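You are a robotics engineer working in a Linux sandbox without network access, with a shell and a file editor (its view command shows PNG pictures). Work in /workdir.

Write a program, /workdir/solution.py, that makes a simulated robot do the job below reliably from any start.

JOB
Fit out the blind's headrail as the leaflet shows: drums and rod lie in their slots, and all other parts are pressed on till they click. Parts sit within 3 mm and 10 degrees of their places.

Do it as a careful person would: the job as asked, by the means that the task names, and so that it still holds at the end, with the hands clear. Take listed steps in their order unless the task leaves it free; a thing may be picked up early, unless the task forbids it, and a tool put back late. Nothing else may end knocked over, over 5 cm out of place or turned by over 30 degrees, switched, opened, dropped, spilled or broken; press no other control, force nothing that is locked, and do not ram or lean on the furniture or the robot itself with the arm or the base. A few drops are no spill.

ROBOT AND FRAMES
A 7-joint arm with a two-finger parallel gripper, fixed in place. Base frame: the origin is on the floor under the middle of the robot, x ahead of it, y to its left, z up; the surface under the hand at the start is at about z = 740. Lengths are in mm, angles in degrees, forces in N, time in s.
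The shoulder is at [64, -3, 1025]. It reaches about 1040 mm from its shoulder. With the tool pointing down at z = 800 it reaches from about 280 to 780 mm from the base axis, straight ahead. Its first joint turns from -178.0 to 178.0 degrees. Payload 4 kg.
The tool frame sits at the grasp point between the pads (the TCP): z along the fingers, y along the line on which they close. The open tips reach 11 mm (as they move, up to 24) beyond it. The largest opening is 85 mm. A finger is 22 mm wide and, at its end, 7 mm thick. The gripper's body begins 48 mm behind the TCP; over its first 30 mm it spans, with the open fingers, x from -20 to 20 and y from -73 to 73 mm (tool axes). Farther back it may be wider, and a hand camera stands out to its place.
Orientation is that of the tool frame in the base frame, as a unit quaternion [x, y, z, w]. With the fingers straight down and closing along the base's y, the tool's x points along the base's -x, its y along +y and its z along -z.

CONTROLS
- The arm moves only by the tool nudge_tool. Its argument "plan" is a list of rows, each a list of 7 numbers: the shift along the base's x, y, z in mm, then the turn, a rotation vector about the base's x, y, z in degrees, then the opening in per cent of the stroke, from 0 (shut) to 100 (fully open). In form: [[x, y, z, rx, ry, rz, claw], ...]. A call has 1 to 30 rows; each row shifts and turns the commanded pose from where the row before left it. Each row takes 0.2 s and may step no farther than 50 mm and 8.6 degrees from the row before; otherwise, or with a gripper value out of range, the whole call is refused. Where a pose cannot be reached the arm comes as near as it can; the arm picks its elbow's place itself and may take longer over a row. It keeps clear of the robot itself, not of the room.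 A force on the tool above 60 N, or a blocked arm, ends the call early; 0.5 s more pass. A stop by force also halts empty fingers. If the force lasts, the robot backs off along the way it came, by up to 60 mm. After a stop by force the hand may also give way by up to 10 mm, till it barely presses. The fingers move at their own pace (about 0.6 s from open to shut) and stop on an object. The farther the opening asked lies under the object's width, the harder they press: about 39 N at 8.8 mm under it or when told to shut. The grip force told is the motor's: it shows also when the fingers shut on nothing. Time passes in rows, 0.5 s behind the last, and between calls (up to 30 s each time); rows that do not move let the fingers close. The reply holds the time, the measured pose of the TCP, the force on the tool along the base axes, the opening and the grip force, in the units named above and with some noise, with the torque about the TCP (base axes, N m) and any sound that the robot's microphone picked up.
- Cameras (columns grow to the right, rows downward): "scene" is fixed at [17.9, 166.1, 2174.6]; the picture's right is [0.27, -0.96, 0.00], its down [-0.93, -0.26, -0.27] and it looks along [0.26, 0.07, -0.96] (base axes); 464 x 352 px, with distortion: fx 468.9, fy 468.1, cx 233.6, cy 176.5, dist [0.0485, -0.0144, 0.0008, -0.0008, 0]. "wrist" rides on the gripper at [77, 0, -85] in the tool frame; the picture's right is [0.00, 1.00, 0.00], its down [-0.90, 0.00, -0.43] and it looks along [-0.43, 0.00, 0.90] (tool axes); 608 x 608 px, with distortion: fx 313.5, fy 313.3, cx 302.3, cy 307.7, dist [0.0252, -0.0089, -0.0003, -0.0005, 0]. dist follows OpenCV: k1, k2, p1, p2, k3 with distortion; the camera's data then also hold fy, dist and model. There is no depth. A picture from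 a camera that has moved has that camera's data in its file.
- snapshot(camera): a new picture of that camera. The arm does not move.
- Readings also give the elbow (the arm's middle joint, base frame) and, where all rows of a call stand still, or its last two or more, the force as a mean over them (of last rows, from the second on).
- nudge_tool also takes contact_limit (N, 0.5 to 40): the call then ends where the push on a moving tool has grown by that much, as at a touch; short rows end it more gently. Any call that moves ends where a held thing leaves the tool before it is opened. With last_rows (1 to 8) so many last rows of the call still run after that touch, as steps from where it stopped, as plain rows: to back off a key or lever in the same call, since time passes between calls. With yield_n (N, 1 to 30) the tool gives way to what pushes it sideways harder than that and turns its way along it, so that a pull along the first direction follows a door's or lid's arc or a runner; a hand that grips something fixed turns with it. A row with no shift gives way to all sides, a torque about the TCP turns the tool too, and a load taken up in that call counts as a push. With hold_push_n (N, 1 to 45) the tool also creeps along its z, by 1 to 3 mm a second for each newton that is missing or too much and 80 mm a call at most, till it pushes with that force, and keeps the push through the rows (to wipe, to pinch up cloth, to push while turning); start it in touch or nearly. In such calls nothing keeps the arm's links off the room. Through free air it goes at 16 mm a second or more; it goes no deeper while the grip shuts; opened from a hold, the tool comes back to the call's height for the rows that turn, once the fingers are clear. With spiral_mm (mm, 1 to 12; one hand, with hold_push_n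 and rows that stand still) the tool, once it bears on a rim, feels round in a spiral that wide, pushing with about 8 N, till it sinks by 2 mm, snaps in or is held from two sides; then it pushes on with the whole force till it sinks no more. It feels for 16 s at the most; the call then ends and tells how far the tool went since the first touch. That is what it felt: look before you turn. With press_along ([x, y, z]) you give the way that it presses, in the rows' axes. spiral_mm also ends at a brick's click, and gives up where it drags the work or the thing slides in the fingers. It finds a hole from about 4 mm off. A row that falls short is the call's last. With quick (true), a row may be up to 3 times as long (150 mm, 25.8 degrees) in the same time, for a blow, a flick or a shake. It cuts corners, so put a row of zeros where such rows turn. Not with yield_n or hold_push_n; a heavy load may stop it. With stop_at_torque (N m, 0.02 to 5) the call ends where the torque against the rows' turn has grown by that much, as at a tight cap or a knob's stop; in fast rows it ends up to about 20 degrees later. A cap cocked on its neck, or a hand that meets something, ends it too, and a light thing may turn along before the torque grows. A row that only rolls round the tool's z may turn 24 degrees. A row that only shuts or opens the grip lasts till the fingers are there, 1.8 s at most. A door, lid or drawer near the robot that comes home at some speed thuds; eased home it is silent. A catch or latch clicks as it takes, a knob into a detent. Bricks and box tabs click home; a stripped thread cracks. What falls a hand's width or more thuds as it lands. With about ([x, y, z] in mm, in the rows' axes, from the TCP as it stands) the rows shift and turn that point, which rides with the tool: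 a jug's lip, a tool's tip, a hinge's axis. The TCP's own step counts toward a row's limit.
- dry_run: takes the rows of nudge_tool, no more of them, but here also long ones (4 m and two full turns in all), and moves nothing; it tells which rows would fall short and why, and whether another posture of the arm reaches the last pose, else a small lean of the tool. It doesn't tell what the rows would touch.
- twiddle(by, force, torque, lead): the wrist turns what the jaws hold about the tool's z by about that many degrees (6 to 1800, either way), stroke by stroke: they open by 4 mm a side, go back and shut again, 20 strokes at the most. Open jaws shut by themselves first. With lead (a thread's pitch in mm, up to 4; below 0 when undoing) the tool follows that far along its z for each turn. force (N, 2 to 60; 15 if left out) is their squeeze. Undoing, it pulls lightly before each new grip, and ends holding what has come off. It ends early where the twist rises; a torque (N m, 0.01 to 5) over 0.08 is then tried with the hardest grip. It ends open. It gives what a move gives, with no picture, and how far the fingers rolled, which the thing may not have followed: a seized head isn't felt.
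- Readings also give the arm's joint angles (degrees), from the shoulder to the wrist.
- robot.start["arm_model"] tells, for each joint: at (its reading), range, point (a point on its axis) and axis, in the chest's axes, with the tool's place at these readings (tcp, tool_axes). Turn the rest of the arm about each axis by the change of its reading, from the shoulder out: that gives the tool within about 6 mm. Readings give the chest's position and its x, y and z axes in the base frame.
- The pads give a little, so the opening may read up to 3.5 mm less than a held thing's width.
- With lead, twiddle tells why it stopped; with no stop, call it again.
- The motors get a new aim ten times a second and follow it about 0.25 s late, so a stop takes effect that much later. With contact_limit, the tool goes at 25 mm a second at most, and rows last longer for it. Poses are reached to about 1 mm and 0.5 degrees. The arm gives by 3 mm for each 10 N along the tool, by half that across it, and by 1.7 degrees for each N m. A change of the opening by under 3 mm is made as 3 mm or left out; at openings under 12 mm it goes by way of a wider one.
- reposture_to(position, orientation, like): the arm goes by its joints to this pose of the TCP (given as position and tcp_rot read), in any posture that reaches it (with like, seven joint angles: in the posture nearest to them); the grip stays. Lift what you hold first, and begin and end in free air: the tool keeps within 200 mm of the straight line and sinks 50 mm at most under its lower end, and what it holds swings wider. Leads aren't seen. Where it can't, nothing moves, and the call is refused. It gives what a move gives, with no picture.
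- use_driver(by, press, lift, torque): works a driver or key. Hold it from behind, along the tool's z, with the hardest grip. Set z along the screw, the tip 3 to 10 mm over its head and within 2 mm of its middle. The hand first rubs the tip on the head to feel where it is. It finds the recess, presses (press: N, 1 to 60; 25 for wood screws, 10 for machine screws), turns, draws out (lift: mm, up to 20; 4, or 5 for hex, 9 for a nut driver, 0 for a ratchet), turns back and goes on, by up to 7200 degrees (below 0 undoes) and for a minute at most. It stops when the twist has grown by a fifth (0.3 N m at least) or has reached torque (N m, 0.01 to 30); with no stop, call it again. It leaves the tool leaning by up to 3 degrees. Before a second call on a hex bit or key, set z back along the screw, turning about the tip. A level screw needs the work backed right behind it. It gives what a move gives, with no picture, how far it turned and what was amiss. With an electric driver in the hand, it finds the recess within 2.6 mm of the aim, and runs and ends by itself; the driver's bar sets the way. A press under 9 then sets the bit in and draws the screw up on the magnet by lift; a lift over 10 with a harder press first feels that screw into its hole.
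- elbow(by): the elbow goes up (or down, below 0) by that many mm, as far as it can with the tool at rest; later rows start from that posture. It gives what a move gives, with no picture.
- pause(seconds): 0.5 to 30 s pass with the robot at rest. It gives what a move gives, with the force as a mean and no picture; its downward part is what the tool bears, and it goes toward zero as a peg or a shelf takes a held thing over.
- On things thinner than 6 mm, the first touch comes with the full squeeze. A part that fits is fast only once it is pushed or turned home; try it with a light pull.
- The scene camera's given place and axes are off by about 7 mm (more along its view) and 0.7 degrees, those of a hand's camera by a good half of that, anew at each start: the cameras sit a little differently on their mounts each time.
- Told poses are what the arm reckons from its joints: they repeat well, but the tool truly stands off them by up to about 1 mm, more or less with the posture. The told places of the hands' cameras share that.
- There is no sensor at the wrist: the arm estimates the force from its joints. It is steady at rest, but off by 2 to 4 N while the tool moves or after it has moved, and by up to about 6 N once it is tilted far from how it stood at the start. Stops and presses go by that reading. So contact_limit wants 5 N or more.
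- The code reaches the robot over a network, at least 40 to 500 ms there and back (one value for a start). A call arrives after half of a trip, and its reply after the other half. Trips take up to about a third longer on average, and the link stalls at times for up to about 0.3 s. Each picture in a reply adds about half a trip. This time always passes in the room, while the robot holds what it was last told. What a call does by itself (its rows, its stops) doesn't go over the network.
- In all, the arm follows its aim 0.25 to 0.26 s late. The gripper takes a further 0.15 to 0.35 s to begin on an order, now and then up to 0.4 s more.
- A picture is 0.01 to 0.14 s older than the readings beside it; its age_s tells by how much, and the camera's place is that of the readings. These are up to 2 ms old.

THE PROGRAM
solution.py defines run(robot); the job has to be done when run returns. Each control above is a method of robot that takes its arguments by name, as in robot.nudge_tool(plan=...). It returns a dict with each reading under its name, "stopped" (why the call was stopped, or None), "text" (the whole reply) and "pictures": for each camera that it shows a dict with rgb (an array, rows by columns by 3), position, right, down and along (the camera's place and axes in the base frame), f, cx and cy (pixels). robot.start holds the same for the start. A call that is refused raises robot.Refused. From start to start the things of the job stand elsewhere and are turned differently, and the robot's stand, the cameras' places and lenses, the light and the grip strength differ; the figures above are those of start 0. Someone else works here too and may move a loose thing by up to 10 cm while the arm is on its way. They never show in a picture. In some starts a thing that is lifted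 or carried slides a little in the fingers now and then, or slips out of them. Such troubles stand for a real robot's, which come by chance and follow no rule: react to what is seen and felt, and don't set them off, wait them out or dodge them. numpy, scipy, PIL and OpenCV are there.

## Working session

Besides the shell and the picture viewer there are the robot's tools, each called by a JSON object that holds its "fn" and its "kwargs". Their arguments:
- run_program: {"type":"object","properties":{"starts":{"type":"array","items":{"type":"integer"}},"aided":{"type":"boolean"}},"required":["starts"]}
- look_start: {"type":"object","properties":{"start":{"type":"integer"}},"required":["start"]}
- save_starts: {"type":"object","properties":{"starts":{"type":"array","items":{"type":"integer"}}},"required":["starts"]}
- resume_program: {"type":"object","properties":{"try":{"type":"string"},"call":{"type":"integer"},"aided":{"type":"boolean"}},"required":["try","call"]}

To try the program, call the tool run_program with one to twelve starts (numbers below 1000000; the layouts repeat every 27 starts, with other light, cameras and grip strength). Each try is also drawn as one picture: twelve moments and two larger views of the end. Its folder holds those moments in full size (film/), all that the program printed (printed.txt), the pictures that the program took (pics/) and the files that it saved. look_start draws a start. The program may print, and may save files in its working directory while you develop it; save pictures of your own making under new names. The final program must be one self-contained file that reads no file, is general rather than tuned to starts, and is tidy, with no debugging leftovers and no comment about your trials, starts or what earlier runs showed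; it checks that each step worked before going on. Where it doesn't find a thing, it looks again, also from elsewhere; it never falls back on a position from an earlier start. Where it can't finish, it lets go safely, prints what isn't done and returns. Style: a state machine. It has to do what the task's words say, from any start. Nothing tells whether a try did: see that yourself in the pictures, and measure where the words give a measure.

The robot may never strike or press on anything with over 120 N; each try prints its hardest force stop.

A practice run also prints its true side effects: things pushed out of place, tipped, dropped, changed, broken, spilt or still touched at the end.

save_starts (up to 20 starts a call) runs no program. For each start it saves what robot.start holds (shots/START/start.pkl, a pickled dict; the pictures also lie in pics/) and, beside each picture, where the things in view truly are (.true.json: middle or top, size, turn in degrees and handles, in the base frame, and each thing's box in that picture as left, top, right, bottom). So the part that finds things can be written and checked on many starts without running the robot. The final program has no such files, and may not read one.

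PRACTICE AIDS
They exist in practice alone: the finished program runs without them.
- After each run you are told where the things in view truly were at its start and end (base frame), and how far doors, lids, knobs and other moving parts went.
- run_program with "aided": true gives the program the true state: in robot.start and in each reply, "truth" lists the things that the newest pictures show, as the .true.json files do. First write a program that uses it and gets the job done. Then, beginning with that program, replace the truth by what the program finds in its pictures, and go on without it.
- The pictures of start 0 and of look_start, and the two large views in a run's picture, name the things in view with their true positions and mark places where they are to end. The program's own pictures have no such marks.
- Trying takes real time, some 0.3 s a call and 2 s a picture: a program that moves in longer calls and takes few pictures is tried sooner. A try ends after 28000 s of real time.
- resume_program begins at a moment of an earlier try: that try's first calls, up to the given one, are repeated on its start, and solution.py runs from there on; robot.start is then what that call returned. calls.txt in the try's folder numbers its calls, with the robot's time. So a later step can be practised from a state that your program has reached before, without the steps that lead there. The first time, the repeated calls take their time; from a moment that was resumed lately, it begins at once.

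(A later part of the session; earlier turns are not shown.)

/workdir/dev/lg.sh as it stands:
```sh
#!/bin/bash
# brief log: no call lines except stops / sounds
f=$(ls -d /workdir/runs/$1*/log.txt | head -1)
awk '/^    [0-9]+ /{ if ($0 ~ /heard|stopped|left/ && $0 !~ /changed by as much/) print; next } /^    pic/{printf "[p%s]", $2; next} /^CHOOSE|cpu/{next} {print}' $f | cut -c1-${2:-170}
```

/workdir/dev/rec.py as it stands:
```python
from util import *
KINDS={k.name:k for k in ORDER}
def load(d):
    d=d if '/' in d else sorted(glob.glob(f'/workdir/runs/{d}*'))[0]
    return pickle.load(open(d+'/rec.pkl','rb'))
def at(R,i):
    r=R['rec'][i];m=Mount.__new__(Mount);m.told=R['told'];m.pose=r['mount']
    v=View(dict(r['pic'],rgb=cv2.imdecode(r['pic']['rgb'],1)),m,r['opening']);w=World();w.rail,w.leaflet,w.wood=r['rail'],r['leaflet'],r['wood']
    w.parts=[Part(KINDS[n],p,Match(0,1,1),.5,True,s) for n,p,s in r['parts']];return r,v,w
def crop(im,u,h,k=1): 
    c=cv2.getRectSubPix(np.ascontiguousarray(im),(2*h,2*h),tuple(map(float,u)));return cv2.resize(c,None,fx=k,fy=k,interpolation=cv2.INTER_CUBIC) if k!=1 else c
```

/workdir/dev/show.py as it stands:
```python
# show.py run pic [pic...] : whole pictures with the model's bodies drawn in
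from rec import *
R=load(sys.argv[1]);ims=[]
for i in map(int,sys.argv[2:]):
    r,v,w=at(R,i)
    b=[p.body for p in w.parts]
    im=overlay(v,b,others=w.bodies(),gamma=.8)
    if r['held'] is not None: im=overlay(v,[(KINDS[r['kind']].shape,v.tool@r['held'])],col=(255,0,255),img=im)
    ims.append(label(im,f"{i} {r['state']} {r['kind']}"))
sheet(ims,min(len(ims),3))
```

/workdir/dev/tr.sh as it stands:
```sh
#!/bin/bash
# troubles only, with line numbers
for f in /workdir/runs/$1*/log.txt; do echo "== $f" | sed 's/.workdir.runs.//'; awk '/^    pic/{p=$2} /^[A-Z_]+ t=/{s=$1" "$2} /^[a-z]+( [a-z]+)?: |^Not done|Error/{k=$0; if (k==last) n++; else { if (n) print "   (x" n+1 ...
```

{"fn": "run_program", "kwargs": {"starts": [118,119,120,121], "aided": true}}

```text
start 118: the program ran to its end; ended at 1434 s after 675 calls; force stops 0; side effects: none; picture: runs/021_start118/film.png
truly, at the start (base frame, mm): ladder drum middle [648.0, 343.0, 753.0], turned 114.0 degrees; ladder drum middle [440.0, 199.0, 753.0], turned 141.0 degrees; ladder drum middle [408.0, 267.0, 753.0], turned 76.0 degrees; tilt rod middle [553.0, 369.0, 759.0], turned -45.0 degrees; drum cradle middle [360.0, 491.0, 755.0], turned 54.0 degrees; drum cradle middle [122.0, 473.0, 755.0], turned 30.0 degrees; drum cradle middle [325.0, 622.0, 755.0], turned -128.0 degrees; tilt gear middle [414.0, 625.0, 755.0], turned 26.0 degrees; cord lock middle [650.0, 15.0, 756.0], turned -58.0 degrees; drum clip middle [298.0, 544.0, 752.0], turned 57.0 degrees; drum clip middle [220.0, 276.0, 752.0], turned 92.0 degrees; drum clip middle [195.0, 445.0, 752.0], turned -48.0 degrees; end brace middle [288.0, 392.0, 747.0], turned 174.0 degrees; end brace middle [486.0, 94.0,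 747.0], turned 155.0 degrees; valance hook middle [765.0, -61.0, 750.0], turned 107.0 degrees; valance hook middle [667.0, 184.0, 750.0], turned -1.0 degrees
truly, at the end (base frame, mm): ladder drum middle [587.0, 184.0, 780.0], turned -45.0 degrees; ladder drum middle [477.0, 293.0, 780.0], turned 135.0 degrees; ladder drum middle [368.0, 403.0, 780.0], turned -45.0 degrees; tilt rod middle [468.0, 302.0, 779.0], turned 135.0 degrees; drum cradle middle [587.0, 184.0, 773.0], turned -45.0 degrees; drum cradle middle [477.0, 293.0, 773.0], turned 135.0 degrees; drum cradle middle [368.0, 403.0, 773.0], turned 135.0 degrees; tilt gear middle [320.0, 450.0, 781.0], turned -45.0 degrees; cord lock middle [636.0, 135.0, 781.0], turned -45.0 degrees; drum clip middle [298.0, 544.0, 752.0], turned 57.0 degrees; drum clip middle [220.0, 276.0, 752.0], turned 92.0 degrees; drum clip middle [195.0, 445.0, 752.0], turned -48.0 degrees; end brace middle [288.0, 392.0, 747.0], turned 174.0 degrees; end brace middle [486.0, 94.0, 747.0], turned 155.0 degrees; valance hook middle [765.0, -61.0, 750.0], turned 107.0 degrees; valance hook middle [667.0, 184.0, 750.0], turned -1.0 degrees
left 9 troubles 16 cpu 395

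start 119: the program ran to its end; ended at 4058 s after 1786 calls; force stops 0; side effects: none; picture: runs/021_start119/film.png
truly, at the start (base frame, mm): ladder drum middle [539.0, 79.0, 753.0], turned -89.0 degrees; ladder drum middle [397.0, 235.0, 753.0], turned -12.0 degrees; ladder drum middle [748.0, -133.0, 753.0], turned -130.0 degrees; tilt rod middle [702.0, 120.0, 759.0], turned -90.0 degrees; drum cradle middle [455.0, 67.0, 755.0], turned -136.0 degrees; drum cradle middle [622.0, 528.0, 755.0], turned 94.0 degrees; drum cradle middle [554.0, 567.0, 755.0], turned -177.0 degrees; tilt gear middle [756.0, 374.0, 755.0], turned -71.0 degrees; cord lock middle [475.0, -131.0, 756.0], turned -179.0 degrees; drum clip middle [648.0, 35.0, 752.0], turned -165.0 degrees; drum clip middle [712.0, 450.0, 752.0], turned 44.0 degrees; drum clip middle [465.0, 263.0, 752.0], turned -128.0 degrees; end brace middle [436.0, -23.0, 747.0], turned 26.0 degrees; end brace middle [512.0, 417.0, 747.0], turned -46.0 degrees; valance hook middle [415.0, -194.0, 750.0], turned 90.0 degrees; valance hook middle [644.0, -79.0, 750.0], turned 59.0 degrees
truly, at the end (base frame, mm): ladder drum middle [595.0, -35.0, 780.0], turned -90.0 degrees; ladder drum middle [595.0, 275.0, 780.0], turned -90.0 degrees; ladder drum middle [595.0, 121.0, 780.0], turned 90.0 degrees; tilt rod middle [596.0, 134.0, 779.0], turned -90.0 degrees; drum cradle middle [595.0, 120.0, 773.0], turned 90.0 degrees; drum cradle middle [595.0, 275.0, 773.0], turned 91.0 degrees; drum cradle middle [595.0, -35.0, 773.0], turned 90.0 degrees; tilt gear middle [595.0, 342.0, 781.0], turned -90.0 degrees; cord lock middle [595.0, -104.0, 781.0], turned 90.0 degrees; drum clip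 middle [595.0, -35.0, 792.0], turned 90.0 degrees; drum clip middle [595.0, 121.0, 792.0], turned -90.0 degrees; drum clip middle [595.0, 275.0, 792.0], turned 90.0 degrees; end brace middle [595.0, -149.0, 782.0], turned -90.0 degrees; end brace middle [595.0, 389.0, 782.0], turned -90.0 degrees; valance hook middle [561.0, 170.0, 793.0], turned -90.0 degrees; valance hook middle [561.0, 315.0, 793.0], turned -90.0 degrees
left 0 troubles 14 cpu 790

start 120: the program ran to its end; ended at 2162 s after 1160 calls; force stops 0; side effects: none; picture: runs/021_start120/film.png
truly, at the start (base frame, mm): ladder drum middle [628.0, 95.0, 753.0], turned -62.0 degrees; ladder drum middle [881.0, -105.0, 753.0], turned -56.0 degrees; ladder drum middle [687.0, 8.0, 753.0], turned -149.0 degrees; tilt rod middle [694.0, 298.0, 759.0], turned -45.0 degrees; drum cradle middle [542.0, 211.0, 755.0], turned -76.0 degrees; drum cradle middle [291.0, 411.0, 755.0], turned -105.0 degrees; drum cradle middle [660.0, 259.0, 755.0], turned -130.0 degrees; tilt gear middle [440.0, 476.0, 755.0], turned -38.0 degrees; cord lock middle [886.0, 84.0, 756.0], turned 72.0 degrees; drum clip middle [424.0, 341.0, 752.0], turned -40.0 degrees; drum clip middle [319.0, 281.0, 752.0], turned 22.0 degrees; drum clip middle [534.0, 394.0, 752.0], turned -95.0 degrees; end brace middle [582.0, -42.0, 747.0], turned -53.0 degrees; end brace middle [452.0, 76.0, 747.0], turned -133.0 degrees; valance hook middle [793.0, 127.0, 750.0], turned -25.0 degrees; valance hook middle [711.0, 221.0, 750.0], turned -26.0 degrees
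truly, at the end (base frame, mm): ladder drum middle [509.0, 333.0, 780.0], turned -45.0 degrees; ladder drum middle [318.0, 398.0, 753.0], turned -40.0 degrees; ladder drum middle [402.0, 229.0, 753.0], turned 140.0 degrees; tilt rod middle [694.0, 298.0, 759.0], turned -45.0 degrees; drum cradle middle [509.0, 332.0, 773.0], turned 135.0 degrees; drum cradle middle [728.0, 113.0, 773.0], turned 135.0 degrees; drum cradle middle [619.0, 223.0, 773.0], turned 135.0 degrees; tilt gear middle [462.0, 380.0, 781.0], turned -45.0 degrees; cord lock middle [777.0, 64.0, 781.0], turned -45.0 degrees; drum clip middle [424.0, 341.0, 752.0], turned -40.0 degrees; drum clip middle [319.0, 281.0, 752.0], turned 22.0 degrees; drum clip middle [534.0, 394.0, 752.0], turned -95.0 degrees; end brace middle [582.0, -42.0, 747.0], turned -53.0 degrees; end brace middle [452.0, 76.0, 747.0], turned -133.0 degrees; valance hook middle [793.0, 127.0, 750.0], turned -25.0 degrees; valance hook middle [711.0, 221.0, 750.0], turned -26.0 degrees
left 12 troubles 17 cpu 454

start 121: the program ran to its end; ended at 1721 s after 765 calls; force stops 0; side effects: none; picture: runs/021_start121/film.png
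truly, at the start (base frame, mm): ladder drum middle [519.0, 121.0, 753.0], turned 112.0 degrees; ladder drum middle [501.0, 405.0, 753.0], turned -25.0 degrees; ladder drum middle [503.0, 197.0, 753.0], turned 76.0 degrees; tilt rod middle [553.0, 440.0, 759.0], turned -45.0 degrees; drum cradle middle [348.0, 560.0, 755.0], turned 44.0 degrees; drum cradle middle [207.0, 426.0, 755.0], turned 135.0 degrees; drum cradle middle [288.0, 347.0, 755.0], turned -128.0 degrees; tilt gear middle [232.0, 615.0, 755.0], turned -46.0 degrees; cord lock middle [419.0, 119.0, 756.0], turned 0.0 degrees; drum clip middle [361.0, 712.0, 752.0], turned 68.0 degrees; drum clip middle [136.0, 532.0, 752.0], turned 108.0 degrees; drum clip middle [270.0, 497.0, 752.0], turned -176.0 degrees; end brace middle [389.0, 219.0, 747.0], turned 112.0 degrees; end brace middle [332.0, 276.0, 747.0], turned -64.0 degrees; valance hook middle [707.0, 113.0, 750.0], turned -69.0 degrees; valance hook middle [615.0, 54.0, 750.0], turned 62.0 degrees
truly, at the end (base frame, mm): ladder drum middle [587.0, 255.0, 780.0], turned 135.0 degrees; ladder drum middle [368.0, 474.0, 780.0], turned 134.0 degrees; ladder drum middle [477.0, 364.0, 780.0], turned -46.0 degrees; tilt rod middle [468.0, 374.0, 779.0], turned 135.0 degrees; drum cradle middle [368.0, 474.0, 773.0], turned -45.0 degrees; drum cradle middle [477.0, 364.0, 773.0], turned -45.0 degrees; drum cradle middle [587.0, 255.0, 773.0], turned -45.0 degrees; tilt gear middle [320.0, 521.0, 781.0], turned -45.0 degrees; cord lock middle [636.0, 206.0, 781.0], turned -45.0 degrees; drum clip middle [361.0, 712.0, 752.0], turned 68.0 degrees; drum clip middle [136.0, 532.0, 752.0], turned 108.0 degrees; drum clip middle [270.0, 497.0,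 752.0], turned -176.0 degrees; end brace middle [389.0, 219.0, 747.0], turned 112.0 degrees; end brace middle [332.0, 276.0, 747.0], turned -64.0 degrees; valance hook middle [615.0, 54.0, 750.0], turned 62.0 degrees; valance hook middle [647.0, 279.0, 750.0], turned 114.0 degrees
left 9 troubles 20 cpu 503
```

```bash
cd /workdir; dev/tr.sh 021; for s in 118 121; do echo; dev/lg.sh 021_start$s 150 | sed -n '/EXAMINE.*tilt rod/,$p' | grep -v "^\(GRASP\|CARRY\|LINE_UP\|RECOVER\)\|rail \[" | head -42 | cut -c1-170; done
```

```text
== 021_start118/log.txt
91 p17 CARRY t=164 drum cradle: it slipped out of the fingers
   (x2)
740 p105 CARRY t=1077 tilt rod: it slipped out of the fingers
759 p112 SEARCH t=1099 tilt rod: one is not to be seen
   (x13)
967 p184 GIVE_UP t=1430 Not done: tilt rod, drum clip, drum clip, drum clip, end brace, end brace, valance hook, valance hook, valance
== 021_start119/log.txt
45 p11 GRASP t=110 drum cradle: the fingers did not shut on it as planned
129 p21 CARRY t=226 drum cradle: it slipped out of the fingers
229 p37 INSERT t=317 drum cradle: it does not go in
   (x2)
384 p80 EXAMINE t=624 drum cradle: it does not lie where it was seen
673 p137 CARRY t=1180 tilt gear: it slipped out of the fingers
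878 p165 LINE_UP t=1522 cord lock: it has moved in the fingers
1061 p190 CARRY t=1774 ladder drum: it slipped out of the fingers
1384 p237 CARRY t=2244 drum clip: it slipped out of the fingers
   (x2)
2012 p321 CARRY t=3242 end brace: it slipped out of the fingers
2195 p347 CARRY t=3526 valance hook: it slipped out of the fingers
   (x2)
== 021_start120/log.txt
294 p40 CARRY t=496 tilt gear: it slipped out of the fingers
497 p68 LINE_UP t=829 cord lock: it has moved in the fingers
639 p87 CARRY t=1025 ladder drum: it slipped out of the fingers
653 p91 EXAMINE t=1043 ladder drum: it does not lie where it was seen
   (x4)
855 p175 SEARCH t=1338 ladder drum: one is not to be seen
   (x3)
1072 p244 INSERT t=1666 ladder drum: it does not go in
   (x6)
1523 p319 GIVE_UP t=2143 Not done: ladder drum, ladder drum, ladder drum, tilt rod, drum clip, drum clip, drum clip, end brace, end bra
== 021_start121/log.txt
93 p17 CARRY t=175 drum cradle: it slipped out of the fingers
   (x3)
355 p55 GRASP t=640 drum cradle: the fingers did not shut on it as planned
366 p57 EXAMINE t=652 drum cradle: it does not lie where it was seen
868 p121 CARRY t=1385 tilt rod: it slipped out of the fingers
887 p128 SEARCH t=1408 tilt rod: one is not to be seen
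   (x13)
1097 p200 GIVE_UP t=1718 Not done: tilt rod, drum clip, drum clip, drum clip, end brace, end brace, valance hook, valance hook, valance

EXAMINE t=1040 tilt rod (-12.5, 0, 36.5)
[p101][p102][p103]APPROACH t=1057 tilt rod (-12.5, 0, 36.5)
[p104]  plan seat axis [0.0 1.0 0.0] lean 0>0 tip [22.0 0.0 -1.5] w5.9 slack 16 flat edges 0.79 path 16
[p105]  track [-0.0 0.1 0.1 0.0 -0.1 -0.1] edges 0.87 colour -0.13
DROP ('tilt rod', (-12.5, 0, 36.5)) [0.0 0.0 0.0]
tilt rod: it slipped out of the fingers
[p106]SEARCH t=1099 tilt rod (-12.5, 0, 36.5)
[p107][p108][p109][p110][p111][p112]tilt rod: one is not to be seen
SEARCH t=1127 tilt rod (-12.5, 0, 36.5)
[p113][p114][p115][p116][p117][p118]tilt rod: one is not to be seen
SEARCH t=1160 tilt rod (-12.5, 0, 36.5)
[p119][p120][p121][p122][p123][p124]tilt rod: one is not to be seen
SEARCH t=1182 tilt rod (-12.5, 0, 36.5)
[p125][p126][p127][p128][p129][p130]tilt rod: one is not to be seen
SEARCH t=1207 tilt rod (-12.5, 0, 36.5)
[p131][p132][p133][p134][p135][p136]tilt rod: one is not to be seen
SEARCH t=1234 tilt rod (-12.5, 0, 36.5)
[p137][p138][p139][p140][p141][p142]tilt rod: one is not to be seen
SEARCH t=1259 tilt rod (-12.5, 0, 36.5)
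[p143][p144][p145][p146][p147][p148]tilt rod: one is not to be seen
SEARCH t=1282 tilt rod (-12.5, 0, 36.5)
[p149][p150][p151][p152][p153][p154]tilt rod: one is not to be seen
SEARCH t=1314 tilt rod (-12.5, 0, 36.5)
[p155][p156][p157][p158][p159][p160]tilt rod: one is not to be seen
SEARCH t=1336 tilt rod (-12.5, 0, 36.5)
[p161][p162][p163][p164][p165][p166]tilt rod: one is not to be seen
SEARCH t=1359 tilt rod (-12.5, 0, 36.5)
[p167][p168][p169][p170][p171][p172]tilt rod: one is not to be seen
SEARCH t=1386 tilt rod (-12.5, 0, 36.5)
[p173][p174][p175][p176][p177][p178]tilt rod: one is not to be seen
SEARCH t=1410 tilt rod (-12.5, 0, 36.5)
[p179][p180][p181][p182][p183][p184]tilt rod: one is not to be seen
GIVE_UP t=1430 tilt rod (-12.5, 0, 36.5)
Not done: tilt rod, drum clip, drum clip, drum clip, end brace, end brace, valance hook, valance hook, valance hook
PARK t=1430 tilt rod (-12.5, 0, 36.5)

EXAMINE t=1356 tilt rod (-12.5, 0, 36.5)
[p117][p118][p119]APPROACH t=1366 tilt rod (-12.5, 0, 36.5)
[p120]  plan seat axis [0.0 1.0 0.0] lean 0>0 tip [22.0 0.0 -1.5] w5.9 slack 16 flat edges 0.60 path 16
[p121]  track [-0.0 0.0 -0.0 -0.0 -0.1 -0.1] edges 0.74 colour -0.15
DROP ('tilt rod', (-12.5, 0, 36.5)) [0.0 0.0 0.0]
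tilt rod: it slipped out of the fingers
[p122]SEARCH t=1408 tilt rod (-12.5, 0, 36.5)
[p123][p124][p125][p126][p127][p128]tilt rod: one is not to be seen
SEARCH t=1433 tilt rod (-12.5, 0, 36.5)
[p129][p130][p131][p132][p133][p134]tilt rod: one is not to be seen
SEARCH t=1461 tilt rod (-12.5, 0, 36.5)
[p135][p136][p137][p138][p139][p140]tilt rod: one is not to be seen
SEARCH t=1483 tilt rod (-12.5, 0, 36.5)
[p141][p142][p143][p144][p145][p146]tilt rod: one is not to be seen
SEARCH t=1505 tilt rod (-12.5, 0, 36.5)
[p147][p148][p149][p150][p151][p152]tilt rod: one is not to be seen
SEARCH t=1533 tilt rod (-12.5, 0, 36.5)
[p153][p154][p155][p156][p157][p158]tilt rod: one is not to be seen
SEARCH t=1554 tilt rod (-12.5, 0, 36.5)
[p159][p160][p161][p162][p163][p164]tilt rod: one is not to be seen
SEARCH t=1576 tilt rod (-12.5, 0, 36.5)
[p165][p166][p167][p168][p169][p170]tilt rod: one is not to be seen
SEARCH t=1602 tilt rod (-12.5, 0, 36.5)
[p171][p172][p173][p174][p175][p176]tilt rod: one is not to be seen
SEARCH t=1624 tilt rod (-12.5, 0, 36.5)
[p177][p178][p179][p180][p181][p182]tilt rod: one is not to be seen
SEARCH t=1646 tilt rod (-12.5, 0, 36.5)
[p183][p184][p185][p186][p187][p188]tilt rod: one is not to be seen
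SEARCH t=1674 tilt rod (-12.5, 0, 36.5)
[p189][p190][p191][p192][p193][p194]tilt rod: one is not to be seen
SEARCH t=1697 tilt rod (-12.5, 0, 36.5)
[p195][p196][p197][p198][p199][p200]tilt rod: one is not to be seen
GIVE_UP t=1718 tilt rod (-12.5, 0, 36.5)
Not done: tilt rod, drum clip, drum clip, drum clip, end brace, end brace, valance hook, valance hook, valance hook
PARK t=1718 tilt rod (-12.5, 0, 36.5)
```

```bash
cd /workdir; for f in runs/019*/log.txt runs/021_start119/log.txt; do grep -A14 "VERIFY.*tilt rod" $f | grep "verify\|pic" | awk '{ if ($1=="pic") printf "p%s ", $2; else printf "%s(%s) ", $(NF-1), $NF}'; echo $f; done; cd dev; python3 show.py 020_start118 20 >/dev/null; python3 show.py 021_start120 89 90 91; dev/lg.sh 2>/dev/null; ./lg.sh 021_start119 150 | grep -v "^\(GRASP\|CARRY\|LINE_UP\|RECOVER\)\|rail \[" | sed -n 4,60p | cut -c1-160
```

```text
p71 p72 0.67(386) 0.54(383) 0.34(380) 0.36(377) p73 runs/019_start109/log.txt
p84 p85 0.51(314) 0.36(303) 0.31(290) 0.29(282) p86 runs/019_start111/log.txt
p105 p106 0.46(350) 0.38(342) 0.35(338) 0.28(341) runs/019_start112/log.txt
p81 p82 0.52(291) 0.36(284) 0.30(274) 0.31(265) p83 runs/019_start113/log.txt
runs/019_start114/log.txt
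p71 p72 0.67(385) 0.49(382) 0.32(373) 0.36(369) p73 runs/019_start115/log.txt
p64 p65 0.59(387) 0.44(384) 0.32(377) 0.36(375) runs/019_start116/log.txt
p79 p80 0.62(366) 0.40(371) 0.34(378) 0.31(379) runs/019_start117/log.txt
p227 p228 0.54(400) 0.44(390) 0.33(377) 0.32(383) p229 p230 runs/021_start119/log.txt
[p9][p10]  study True drum cradle  at [52.8 -140.3 14.9] up [-0.0 0.0 1.0] was [-0.0 0.0 1.0] moved 0.6 edges 0.79 colour 0.88
APPROACH t=93 drum cradle (-155, 0, 18)
[p11]  plan seat axis [1.0 0.0 0.0] lean 0>0 tip [0.0 0.0 10.7] w34.0 slack 16 flat edges 0.70 path 12
drum cradle: the fingers did not shut on it as planned
EXAMINE t=121 drum cradle (-155, 0, 18)
[p12][p13]  study True drum cradle  at [-407.3 27.2 14.6] up [0.0 -0.0 1.0] was [0.0 -0.0 1.0] moved 0.7 edges 0.74 colour 0.87
APPROACH t=128 drum cradle (-155, 0, 18)
[p14]  plan seat axis [-1.0 -0.0 0.0] lean 20>20 tip [0.0 -11.5 12.9] w34.0 slack 16 flat edges 0.72 path 8
[p15]  track [0.6 0.1 -0.4 0.3 0.3 -0.6] edges 0.73 colour 0.82
[p16]  track [0.6 0.1 -0.5 0.3 0.2 -0.5] edges 0.72 colour 0.83
INSERT t=162 drum cradle (-155, 0, 18)
    61 [0.0 0.0 -2.0 0.0 0.0 0.0] c0 -> [598.0 275.4 792.5] F[-4.6 -3.2 18.7] o34.0  heard: snap
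VERIFY t=185 drum cradle (-155, 0, 18)
  verify [-0.5 -0.2 -0.4 0.0 0.4 0.5] support 0.63 328
EXAMINE t=185 drum cradle (0, 0, 18)
[p18][p19]  study True drum cradle  at [-446.7 -40.9 14.6] up [-0.0 0.0 1.0] was [-0.0 0.0 1.0] moved 0.7 edges 0.82 colour 0.93
APPROACH t=195 drum cradle (0, 0, 18)
[p20]  plan seat axis [-1.0 -0.0 -0.0] lean 20>20 tip [0.0 11.5 12.9] w34.0 slack 16 flat edges 0.71 path 11
[p21]  track [0.3 -0.0 -0.7 -0.2 -0.2 -0.0] edges 0.64 colour 0.78
DROP ('drum cradle', (0, 0, 18)) [0.0 0.0 0.0]
drum cradle: it slipped out of the fingers
[p22]EXAMINE t=253 drum cradle (0, 0, 18)
[p23][p24]  study True drum cradle  at [-26.5 -140.4 14.8] up [0.0 0.0 1.0] was [0.0 -0.0 1.0] moved 0.6 edges 0.80 colour 0.90
APPROACH t=272 drum cradle (0, 0, 18)
[p25]  plan seat axis [1.0 0.0 0.0] lean 0>0 tip [0.0 0.0 10.7] w34.0 slack 16 flat edges 0.71 path 14
[p26]  track [-0.1 -0.0 -0.3 -0.2 -0.1 -0.2] edges 0.70 colour 0.78
[p27]  track [0.0 0.0 -0.4 -0.2 -0.1 -0.2] edges 0.69 colour 0.75
INSERT t=317 drum cradle (0, 0, 18)
[p28]  track [0.1 -0.0 -0.4 -0.1 -0.1 -0.2] edges 0.65 colour 0.74
[p29]  track [0.0 -0.0 -0.4 -0.1 -0.1 -0.2] edges 0.67 colour 0.78
[p30]  track [-0.0 -0.0 -0.3 -0.1 -0.1 -0.1] edges 0.68 colour 0.74
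[p31]  track [0.0 -0.0 -0.4 -0.1 -0.1 -0.1] edges 0.67 colour 0.80
[p32]  track [-0.0 -0.0 -0.4 -0.1 -0.1 -0.1] edges 0.68 colour 0.75
[p33]  track [-0.0 -0.0 -0.4 -0.1 -0.1 -0.1] edges 0.67 colour 0.76
[p34]  track [0.0 -0.0 -0.4 -0.1 -0.1 -0.1] edges 0.68 colour 0.81
[p35]  track [-0.0 -0.0 -0.4 -0.1 -0.1 -0.1] edges 0.69 colour 0.74
[p36]  track [0.0 -0.0 -0.4 -0.1 -0.1 -0.1] edges 0.67 colour 0.79
[p37]  track [0.0 -0.0 -0.4 -0.1 -0.1 -0.1] edges 0.69 colour 0.75
drum cradle: it does not go in
[p38]  track [-0.0 -0.0 -0.3 -0.1 -0.1 -0.0] edges 0.66 colour 0.79
[p39]  track [-0.0 -0.0 -0.4 -0.1 -0.1 -0.1] edges 0.68 colour 0.80
[p40]  track [0.0 -0.0 -0.4 -0.2 -0.1 -0.1] edges 0.69 colour 0.78
INSERT t=411 drum cradle (0, 0, 18)
[p41]  track [0.0 -0.0 -0.4 -0.1 -0.2 -0.1] edges 0.68 colour 0.78
[p42]  track [0.0 -0.0 -0.4 -0.2 -0.1 -0.1] edges 0.65 colour 0.77
[p43]  track [0.1 -0.0 -0.4 -0.1 -0.1 -0.1] edges 0.66 colour 0.75
[p44]  track [0.0 -0.0 -0.4 -0.1 -0.1 -0.0] edges 0.66 colour 0.71
[p45]  track [-0.0 0.0 -0.3 -0.1 -0.1 -0.0] edges 0.67 colour 0.72
[p46]  track [-0.0 -0.0 -0.4 -0.1 -0.1 -0.0] edges 0.67 colour 0.77
[p47]  track [-0.0 -0.0 -0.4 -0.1 -0.1 -0.0] edges 0.66 colour 0.74
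[p48]  track [0.0 -0.0 -0.4 -0.1 -0.1 0.0] edges 0.69 colour 0.76
[p49]  track [0.0 -0.0 -0.4 -0.1 -0.1 -0.0] edges 0.66 colour 0.75
[p50]  track [0.0 -0.0 -0.4 -0.1 -0.1 -0.0] edges 0.67 colour 0.75
drum cradle: it does not go in
[p51]  track [-0.0 -0.0 -0.4 -0.1 -0.1 0.0] edges 0.68 colour 0.73
[p52]  track [-0.1 -0.0 -0.2 -0.0 -0.2 0.1] edges 0.71 colour 0.77
SET_DOWN t=497 drum cradle (0, 0, 18)
```

View /workdir/tmp/a.png

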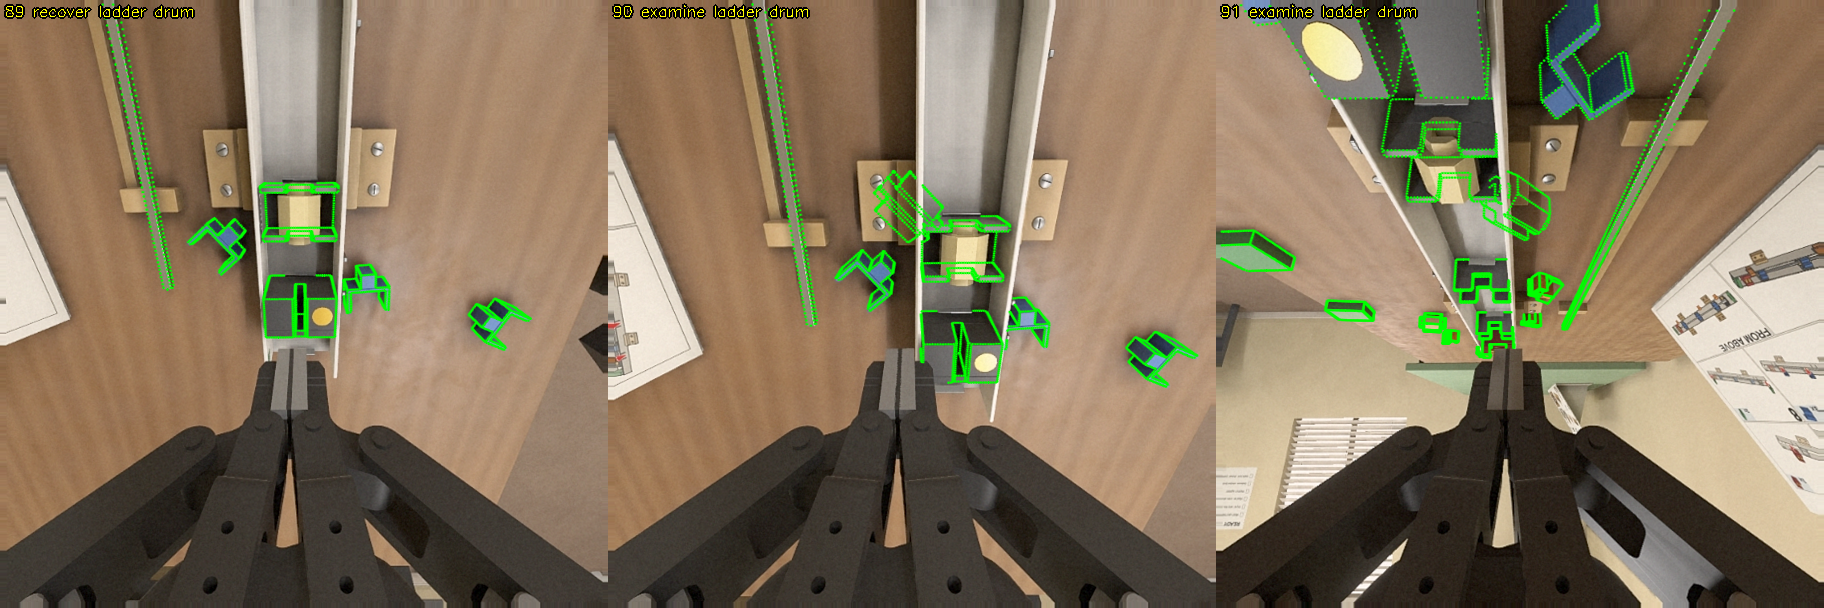

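```bash
cd /workdir; ls; wc -l src/*.py; cat src/00_head.py src/10_shapes.py
```

```text
dev
pics
runs
shots
solution.py
src
src_v19
start0
tmp
   101 src/00_head.py
   238 src/10_shapes.py
   221 src/20_view.py
   104 src/30_scene.py
   355 src/40_parts.py
    43 src/45_heights.py
   179 src/47_world.py
   181 src/50_arm.py
   100 src/55_pilot.py
   320 src/60_planner.py
   447 src/70_job.py
  2289 total
"""Fit out a blind's headrail.

The program finds the rail, calibrates the hand camera on the rail and the finger pads, and
surveys the table. It then fits the parts in the leaflet's order: each is stood upright if it
lies otherwise, taken from above, lined up with its seat by sight, put in and checked.

Lengths are in mm, angles in degrees, and poses are 4 x 4 matrices in the base frame.
The rail's frame has its origin on the table under the rail's middle, x from the TILT end to
the LOCK end and y to the back. A part's frame has the same axes when it sits in the rail, and
its origin in the middle of its underside.
"""
import collections
import enum
import functools
import itertools
from dataclasses import astuple, dataclass, replace

import cv2
import numpy as np
from numpy.linalg import inv, norm
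from scipy.spatial import ConvexHull
from scipy.spatial.transform import Rotation

TABLE = 740.0
X, Y, Z = np.eye(3)


class Trouble(Exception):
    """A step did not work out."""


# ------------------------------------------------------------------------------------ geometry

def unit(v):
    v = np.asarray(v, float)
    return v / norm(v, axis=-1, keepdims=True)


def shift(*offset):
    pose = np.eye(4)
    pose[:3, 3] = np.hstack(offset)
    return pose


def turn(vector):
    """The pose that turns by a rotation vector."""
    pose = np.eye(4)
    pose[:3, :3] = cv2.Rodrigues(np.radians(np.asarray(vector, float)))[0]
    return pose


def frame(origin, z, x):
    """The pose with this z axis and an x axis as near as possible to the given one."""
    z = unit(z)
    x = unit(x - z * np.dot(x, z))
    pose = shift(origin)
    pose[:3, :3] = np.c_[x, np.cross(z, x), z]
    return pose


def apply(pose, points):
    return np.asarray(points, float) @ pose[:3, :3].T + pose[:3, 3]


def raised(pose, height):
    return shift(0, 0, height) @ pose


def twist(step):
    """The pose for a shift and a rotation vector, given as six numbers."""
    return shift(step[:3]) @ turn(step[3:])


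def difference(start, end):
    """The shift and the rotation vector from one pose to another, in their common axes."""
    rotation = Rotation.from_matrix(end[:3, :3] @ start[:3, :3].T)
    return np.r_[end[:3, 3] - start[:3, 3], rotation.as_rotvec(degrees=True)]


def moved(pose, way):
    """A pose after a shift and a turn about its own origin, given as in difference()."""
    return shift(way[:3]) @ turned(pose, way[3:], pose[:3, 3])


def turned(pose, vector, point):
    """A pose after a turn about a point."""
    return shift(point) @ turn(vector) @ shift(-point) @ pose


def angle_between(a, b):
    return np.degrees(np.arccos(np.clip(np.dot(unit(a), unit(b)), -1, 1)))


def span(low, high, step):
    """Evenly spaced values from low to high, at most a step apart."""
    return np.linspace(low, high, int(np.ceil((high - low) / step - 1e-9)) + 1)


def grid(*axes):
    return np.stack(np.meshgrid(*axes, indexing='ij'), -1).reshape(-1, len(axes))


# -------------------------------------------------------------------------------------- shapes

def prism(profile, low, high, axis=0):
    """A convex profile drawn out along an axis, as its two rings of corners."""
    profile = np.array(profile, float)
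    return np.array([np.insert(profile, axis, end, axis=1) for end in (low, high)])


def box(x0, x1, y0, y1, z0, z1):
    return prism([(y0, z0), (y1, z0), (y1, z1), (y0, z1)], x0, x1)


def ring(radius, a=0.0, b=0.0, sides=8):
    """A regular polygon whose sides lie at this distance from the point (a, b)."""
    angles = (np.arange(sides) + 0.5) * 2 * np.pi / sides
    return np.c_[np.cos(angles), np.sin(angles)] * radius / np.cos(np.pi / sides) + [a, b]


def mirrored(pieces, axis):
    return list(pieces) + [piece * (1 - 2 * np.eye(3)[axis]) for piece in pieces]


def sides_of(loop):
    return list(zip(loop, np.roll(loop, -1, axis=0)))


class Shape:
    """A union of convex prisms. Marks are painted outlines; trim is round and has another colour."""

    def __init__(self, pieces, step=1.5, marks=(), trim=()):
        self.body, self.trim, self.marks, self.step = pieces, list(trim), marks, step
        self.pieces = self.body + self.trim
        self.corners = np.vstack([piece.reshape(-1, 3) for piece in self.pieces])
        self.centre = (self.corners.min(0) + self.corners.max(0)) / 2
        self.radius = norm(self.corners - self.centre, axis=1).max()

    def planes(self):
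        return [np.unique(ConvexHull(piece.reshape(-1, 3)).equations.round(5), axis=0)
                for piece in self.pieces]

    def sample(self, segments):
        points, ways = [np.empty((0, 3))], [np.empty((0, 3))]
        for a, b in segments:
            length = norm(b - a)
            if length > 1.5:
                count = max(1, int(length / self.step))
                points.append(a + np.outer((np.arange(count) + 0.5) / count, b - a))
                ways.append(np.tile((b - a) / length, (count, 1)))
        return np.vstack(points), np.vstack(ways)

    def edges(self):
        """Points along the creases and marks, and the edges' directions there."""
        points, ways = self.sample([segment for a, b in self.body
                                    for segment in sides_of(a) + sides_of(b) + list(zip(a, b))])
        u = unit(np.cross(ways, [0.3, 0.5, 0.81]))
        v = np.cross(ways, u)
        filled = np.mean([self.contains(points + 0.2 * (np.cos(a) * u + np.sin(a) * v))
                          for a in np.arange(24) * np.pi / 12 + 0.01], axis=0)
        crease = (abs(filled - 0.5) > 0.07) & (filled < 0.9)
        painted, along = self.sample([side for mark in self.marks for side in sides_of(mark)])
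        return np.vstack([points[crease], painted]), np.vstack([ways[crease], along])

    def skin(self, step):
        """Points all over the pieces' faces, about a step apart."""
        points = []
        for a, b in self.pieces:
            middle = a.mean(0)
            rims = [np.vstack([np.linspace(p, q, int(norm(q - p) / step) + 2)[:-1] for p, q in
                               sides_of(middle + (a - middle) * scale)])
                    for scale in 1 - np.arange(0, 1, step / norm(a - middle, axis=1).max())]
            way = b[0] - a[0]
            points += [rims[0] + way * t for t in span(0, 1, step / norm(way))]
            points += [rim + way * t for rim in rims[1:] for t in (0, 1)]
        return np.vstack(points)

    def surface(self):
        """Points spread evenly over the outside, and the outward normals there."""
        points, normals = [], []
        for piece, planes in zip(self.pieces, self.planes):
            for plane in planes:
                face = frame(-plane[:3] * plane[3], plane[:3], np.array([0.99, 0.1, 0.1]))
                flat = apply(inv(face), piece.reshape(-1, 3))
                spots = apply(face, grid(*[np.arange(flat[:, k].min() + 0.5, flat[:, k].max(), self.step)
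                                           for k in (0, 1)], [0]))
                spots = spots[(spots @ planes[:, :3].T + planes[:, 3]).max(1, initial=-1) < 0.01]
                spots = spots[~self.contains(spots + 0.1 * plane[:3])]
                points.append(spots)
                normals.append(np.tile(plane[:3], (len(spots), 1)))
        return np.vstack(points), np.vstack(normals)

    def daylight(self):
        """Directions all round, and how much light each point of the surface gets from each."""
        points, normals = self.surface
        ways = unit(np.array([w for w in grid(*[(-1, -0.4, 0.4, 1)] * 3) if abs(w).max() == 1]))
        return ways, np.array([np.maximum(normals @ way, 0) * ~self.hides(points, 1e4 * way) for way in ways])

    def contains(self, points):
        return np.any([(points @ p[:, :3].T + p[:, 3]).max(1) < 0 for p in self.planes], axis=0)

    def hides(self, points, eye):
        """Which points the shape hides from an eye, all in the shape's frame."""
        length = norm(eye - points, axis=1)
        ways = (eye - points) / length[:, None]
        hidden = np.zeros(len(points), bool)
        near = norm(np.cross(self.centre - points, ways), axis=1) < self.radius
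        points, ways, length = points[near], ways[near], length[near]
        for planes in self.planes if near.any() else ():
            rate = planes[:, :3] @ ways.T
            rate[abs(rate) < 1e-9] = 1e-9
            reach = -(planes[:, :3] @ points.T + planes[:, 3:] + 0.02) / rate
            enter = np.where(rate < 0, reach, 0).max(0)
            hidden[near] |= enter + 0.02 < np.where(rate > 0, reach, length).min(0)
        return hidden


def cradle_shape():
    horn = prism([(8.2, 14.4), (24.35, 14.4), (24.35, 30.1), (9.5, 30.1), (8.2, 28)], 13.55, 17)
    wall = [box(13.55, 17, -24.35, 24.35, 3.6, 14.4)] + mirrored([horn], 1)
    return Shape([box(-17, 17, -24.35, 24.35, 0, 3.6)] + mirrored(wall, 0))


def gear_shape():
    foot = [(-23.2, 0), (23.2, 0), (24.5, 1.2), (24.5, 18.7), (-24.5, 18.7), (-24.5, 1.2)]
    cheek = [(3.5, 18.7), (24.5, 18.7), (24.5, 46), (5.05, 46), (3.5, 44)]
    return Shape([prism(foot, -14.95, 14.95), box(-14.95, -10.3, -3.5, 3.5, 18.7, 44.8)]
                 + mirrored([prism(cheek, -14.95, 14.95)], 1))


def lock_shape():
    return Shape([box(-15.9, 15.9, -24.35, 24.35, 0, 29.9)]
                 + mirrored([box(-15.9, 15.9, 12.8, 24.35, 29.9, 45.7)], 1),
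                 trim=mirrored([prism(ring(4, 8, 38.2), -12.8, 12.8, 1)], 0))


def drum_shape():
    def slotted(r, low, high):
        flat = max(r * np.tan(np.pi / 8), 3.6)
        half = np.add([(3.5, -r), (flat, -r), (r, -flat), (r, flat), (flat, r), (3.5, r)], (0, 13.5))
        return mirrored([prism(half, low, high)], 1) + [box(low, high, -3.5, 3.5, 13.5 - r, 10.4)]
    return Shape(slotted(13.5, -12.5, 12.5) + mirrored(slotted(7.5, 12.5, 19), 0))


def clip_shape():
    leg = [(15.3, 0), (16.8, 0), (16.8, 18.25), (13.95, 18.25), (13.95, 1.8)]
    return Shape([box(-11.9, 11.9, -16.8, 16.8, 18.25, 21), box(-11.9, 11.9, -5.9, 5.9, 21, 32.65)]
                 + mirrored([prism(leg, -11.9, 11.9)], 1))


def brace_shape():
    plate = [(-22.7, 0), (22.7, 0), (24.8, 1.9), (24.8, 47.55), (-24.8, 47.55), (-24.8, 1.9)]
    return Shape([prism(plate, -6.9, 6.9)])


def hook_shape():
    leg = [(2.95, 0), (4.9, 0), (4.9, 18), (1.8, 18), (1.8, 1.45)]
    return Shape([box(-9.9, 9.9, -4.9, 4.9, 18, 29.7), box(-9.9, 9.9, -17.95, -4.9, 0, 2.9),
                  box(-9.9, 9.9, -17.95, -15.1, 2.9, 10.75)] + mirrored([prism(leg, -9.9, 9.9)], 1))


RAIL_END, RAIL_INSIDE, RAIL_OUTSIDE, RAIL_FLOOR, RAIL_TOP = 280, 25.8, 28.4, 18, 56.8
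DRUM_SEATS, GEAR_SEAT, LOCK_SEAT = (-155, 0, 155), -222, 223.5
BRACE_SEATS, HOOK_SEATS = (-269, 269), (-195, -50, 195)
ROD_STORE = (0, 107, 16)        # where the rod lies when it is on its rests


def rail_shape():
    """The rail with its ribs and labels, in its holders."""
    pieces = [box(-RAIL_END, RAIL_END, -RAIL_OUTSIDE, RAIL_OUTSIDE, 15, RAIL_FLOOR)]
    pieces += mirrored([box(-RAIL_END, RAIL_END, RAIL_INSIDE, RAIL_OUTSIDE, RAIL_FLOOR, RAIL_TOP)], 1)
    holder = [box(105, 155, -65, 65, 0, 15)] + mirrored([box(105, 155, RAIL_OUTSIDE, 40, 15, 26)], 1)
    pieces += mirrored(holder, 0)
    labels = []
    for seats, half, label in ((DRUM_SEATS, 17, 17), ((GEAR_SEAT,), 15, 15),
                               ((LOCK_SEAT,), 16, 15.5), (BRACE_SEATS, 7, None)):
        for x in seats:
            rib = box(half + 0.4, half + 3, -12, 12, RAIL_FLOOR, RAIL_FLOOR + 7)
            pieces += [piece + X * x for piece in mirrored([rib], 0)]
            if label:
                labels.append(np.array([(x + side * label, RAIL_INSIDE - 0.1, z) for side, z
                                        in ((-1, 41), (1, 41), (1, 53.8), (-1, 53.8))]))
    rib = box(11.4, 13.2, -RAIL_OUTSIDE - 2.5, -RAIL_OUTSIDE, 38, RAIL_TOP)
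    pieces += [piece + X * x for x in HOOK_SEATS for piece in mirrored([rib], 0)]
    return Shape(pieces, 3.5, labels)


RAIL = rail_shape()
RESTS = Shape(mirrored([box(142, 158, 90, 130, 0, 16)], 0) + [box(-142, 142, 118, 130, 0, 8)], 3.5)
LEAFLET = Shape([prism([(0, 0), (150, 263), (300, 0)], -211, 211)], 8)
LEAFLET_SPACE = Shape([prism([(-12, 0), (138, 275), (310, 275), (310, 0)], -222, 222)])


# ------------------------------------------------------------------------------------- gripper

def tip_depth(opening):
    """How far the finger tips stand beyond the TCP."""
    return np.sqrt(57.5 ** 2 - (opening / 2 - 5.7) ** 2) - 33.6


def pad_pieces(opening):
    tip = tip_depth(opening)
    face = np.add([(-11, -37.4), (11, -37.4), (11, -3.4), (8, 0), (-8, 0), (-11, -3.4)], (0, tip))
    return mirrored([prism(face, opening / 2, opening / 2 + 6.8, 1)], 1)


def finger_pieces(opening):
    at = (opening / 2, tip_depth(opening))
    back = np.add([(6.8, -7), (12.5, -13), (14, -21), (6.8, -21)], at)
    knuckle = np.add([(6.8, -20), (14, -20), (30, -46), (6.8, -46)], at)
    return pad_pieces(opening) + mirrored([prism(back, -8, 8), prism(knuckle, -11, 11)], 1)


def link_pieces(opening):
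    y, tip = opening / 2, tip_depth(opening)
    inner = [(y + 1, tip - 38), (y + 14, tip - 38), (y + 14, tip - 48), (22, -84), (4, -80)]
    outer = [(y + 14, tip - 38), (y + 32, tip - 46), (63 + y / 5, -58 - y / 2), (62 + y / 5, -94), (22, -94)]
    return mirrored([prism(inner, -20, 20), prism(outer, -15, 15)], 1) + [prism(ring(38), -140, -62, 2)]


WRIST_AND_CAMERAS = Shape([prism(ring(48), -360, -140, 2), box(38, 102, -25, 25, -125, -70),
                           box(40, 95, -50, 50, -190, -135)])


@functools.lru_cache(maxsize=None)
def gripper_shape(opening):
    """The gripper in the tool's frame."""
    return Shape(finger_pieces(opening) + link_pieces(opening) + WRIST_AND_CAMERAS.pieces[:1])


@functools.lru_cache(maxsize=None)
def gripper_skin(opening):
    """Points on the fingers, and points on the rest of the hand."""
    return (Shape(finger_pieces(opening)).skin(3),
            np.vstack([Shape(link_pieces(opening)).skin(6), WRIST_AND_CAMERAS.skin(14)]))
```

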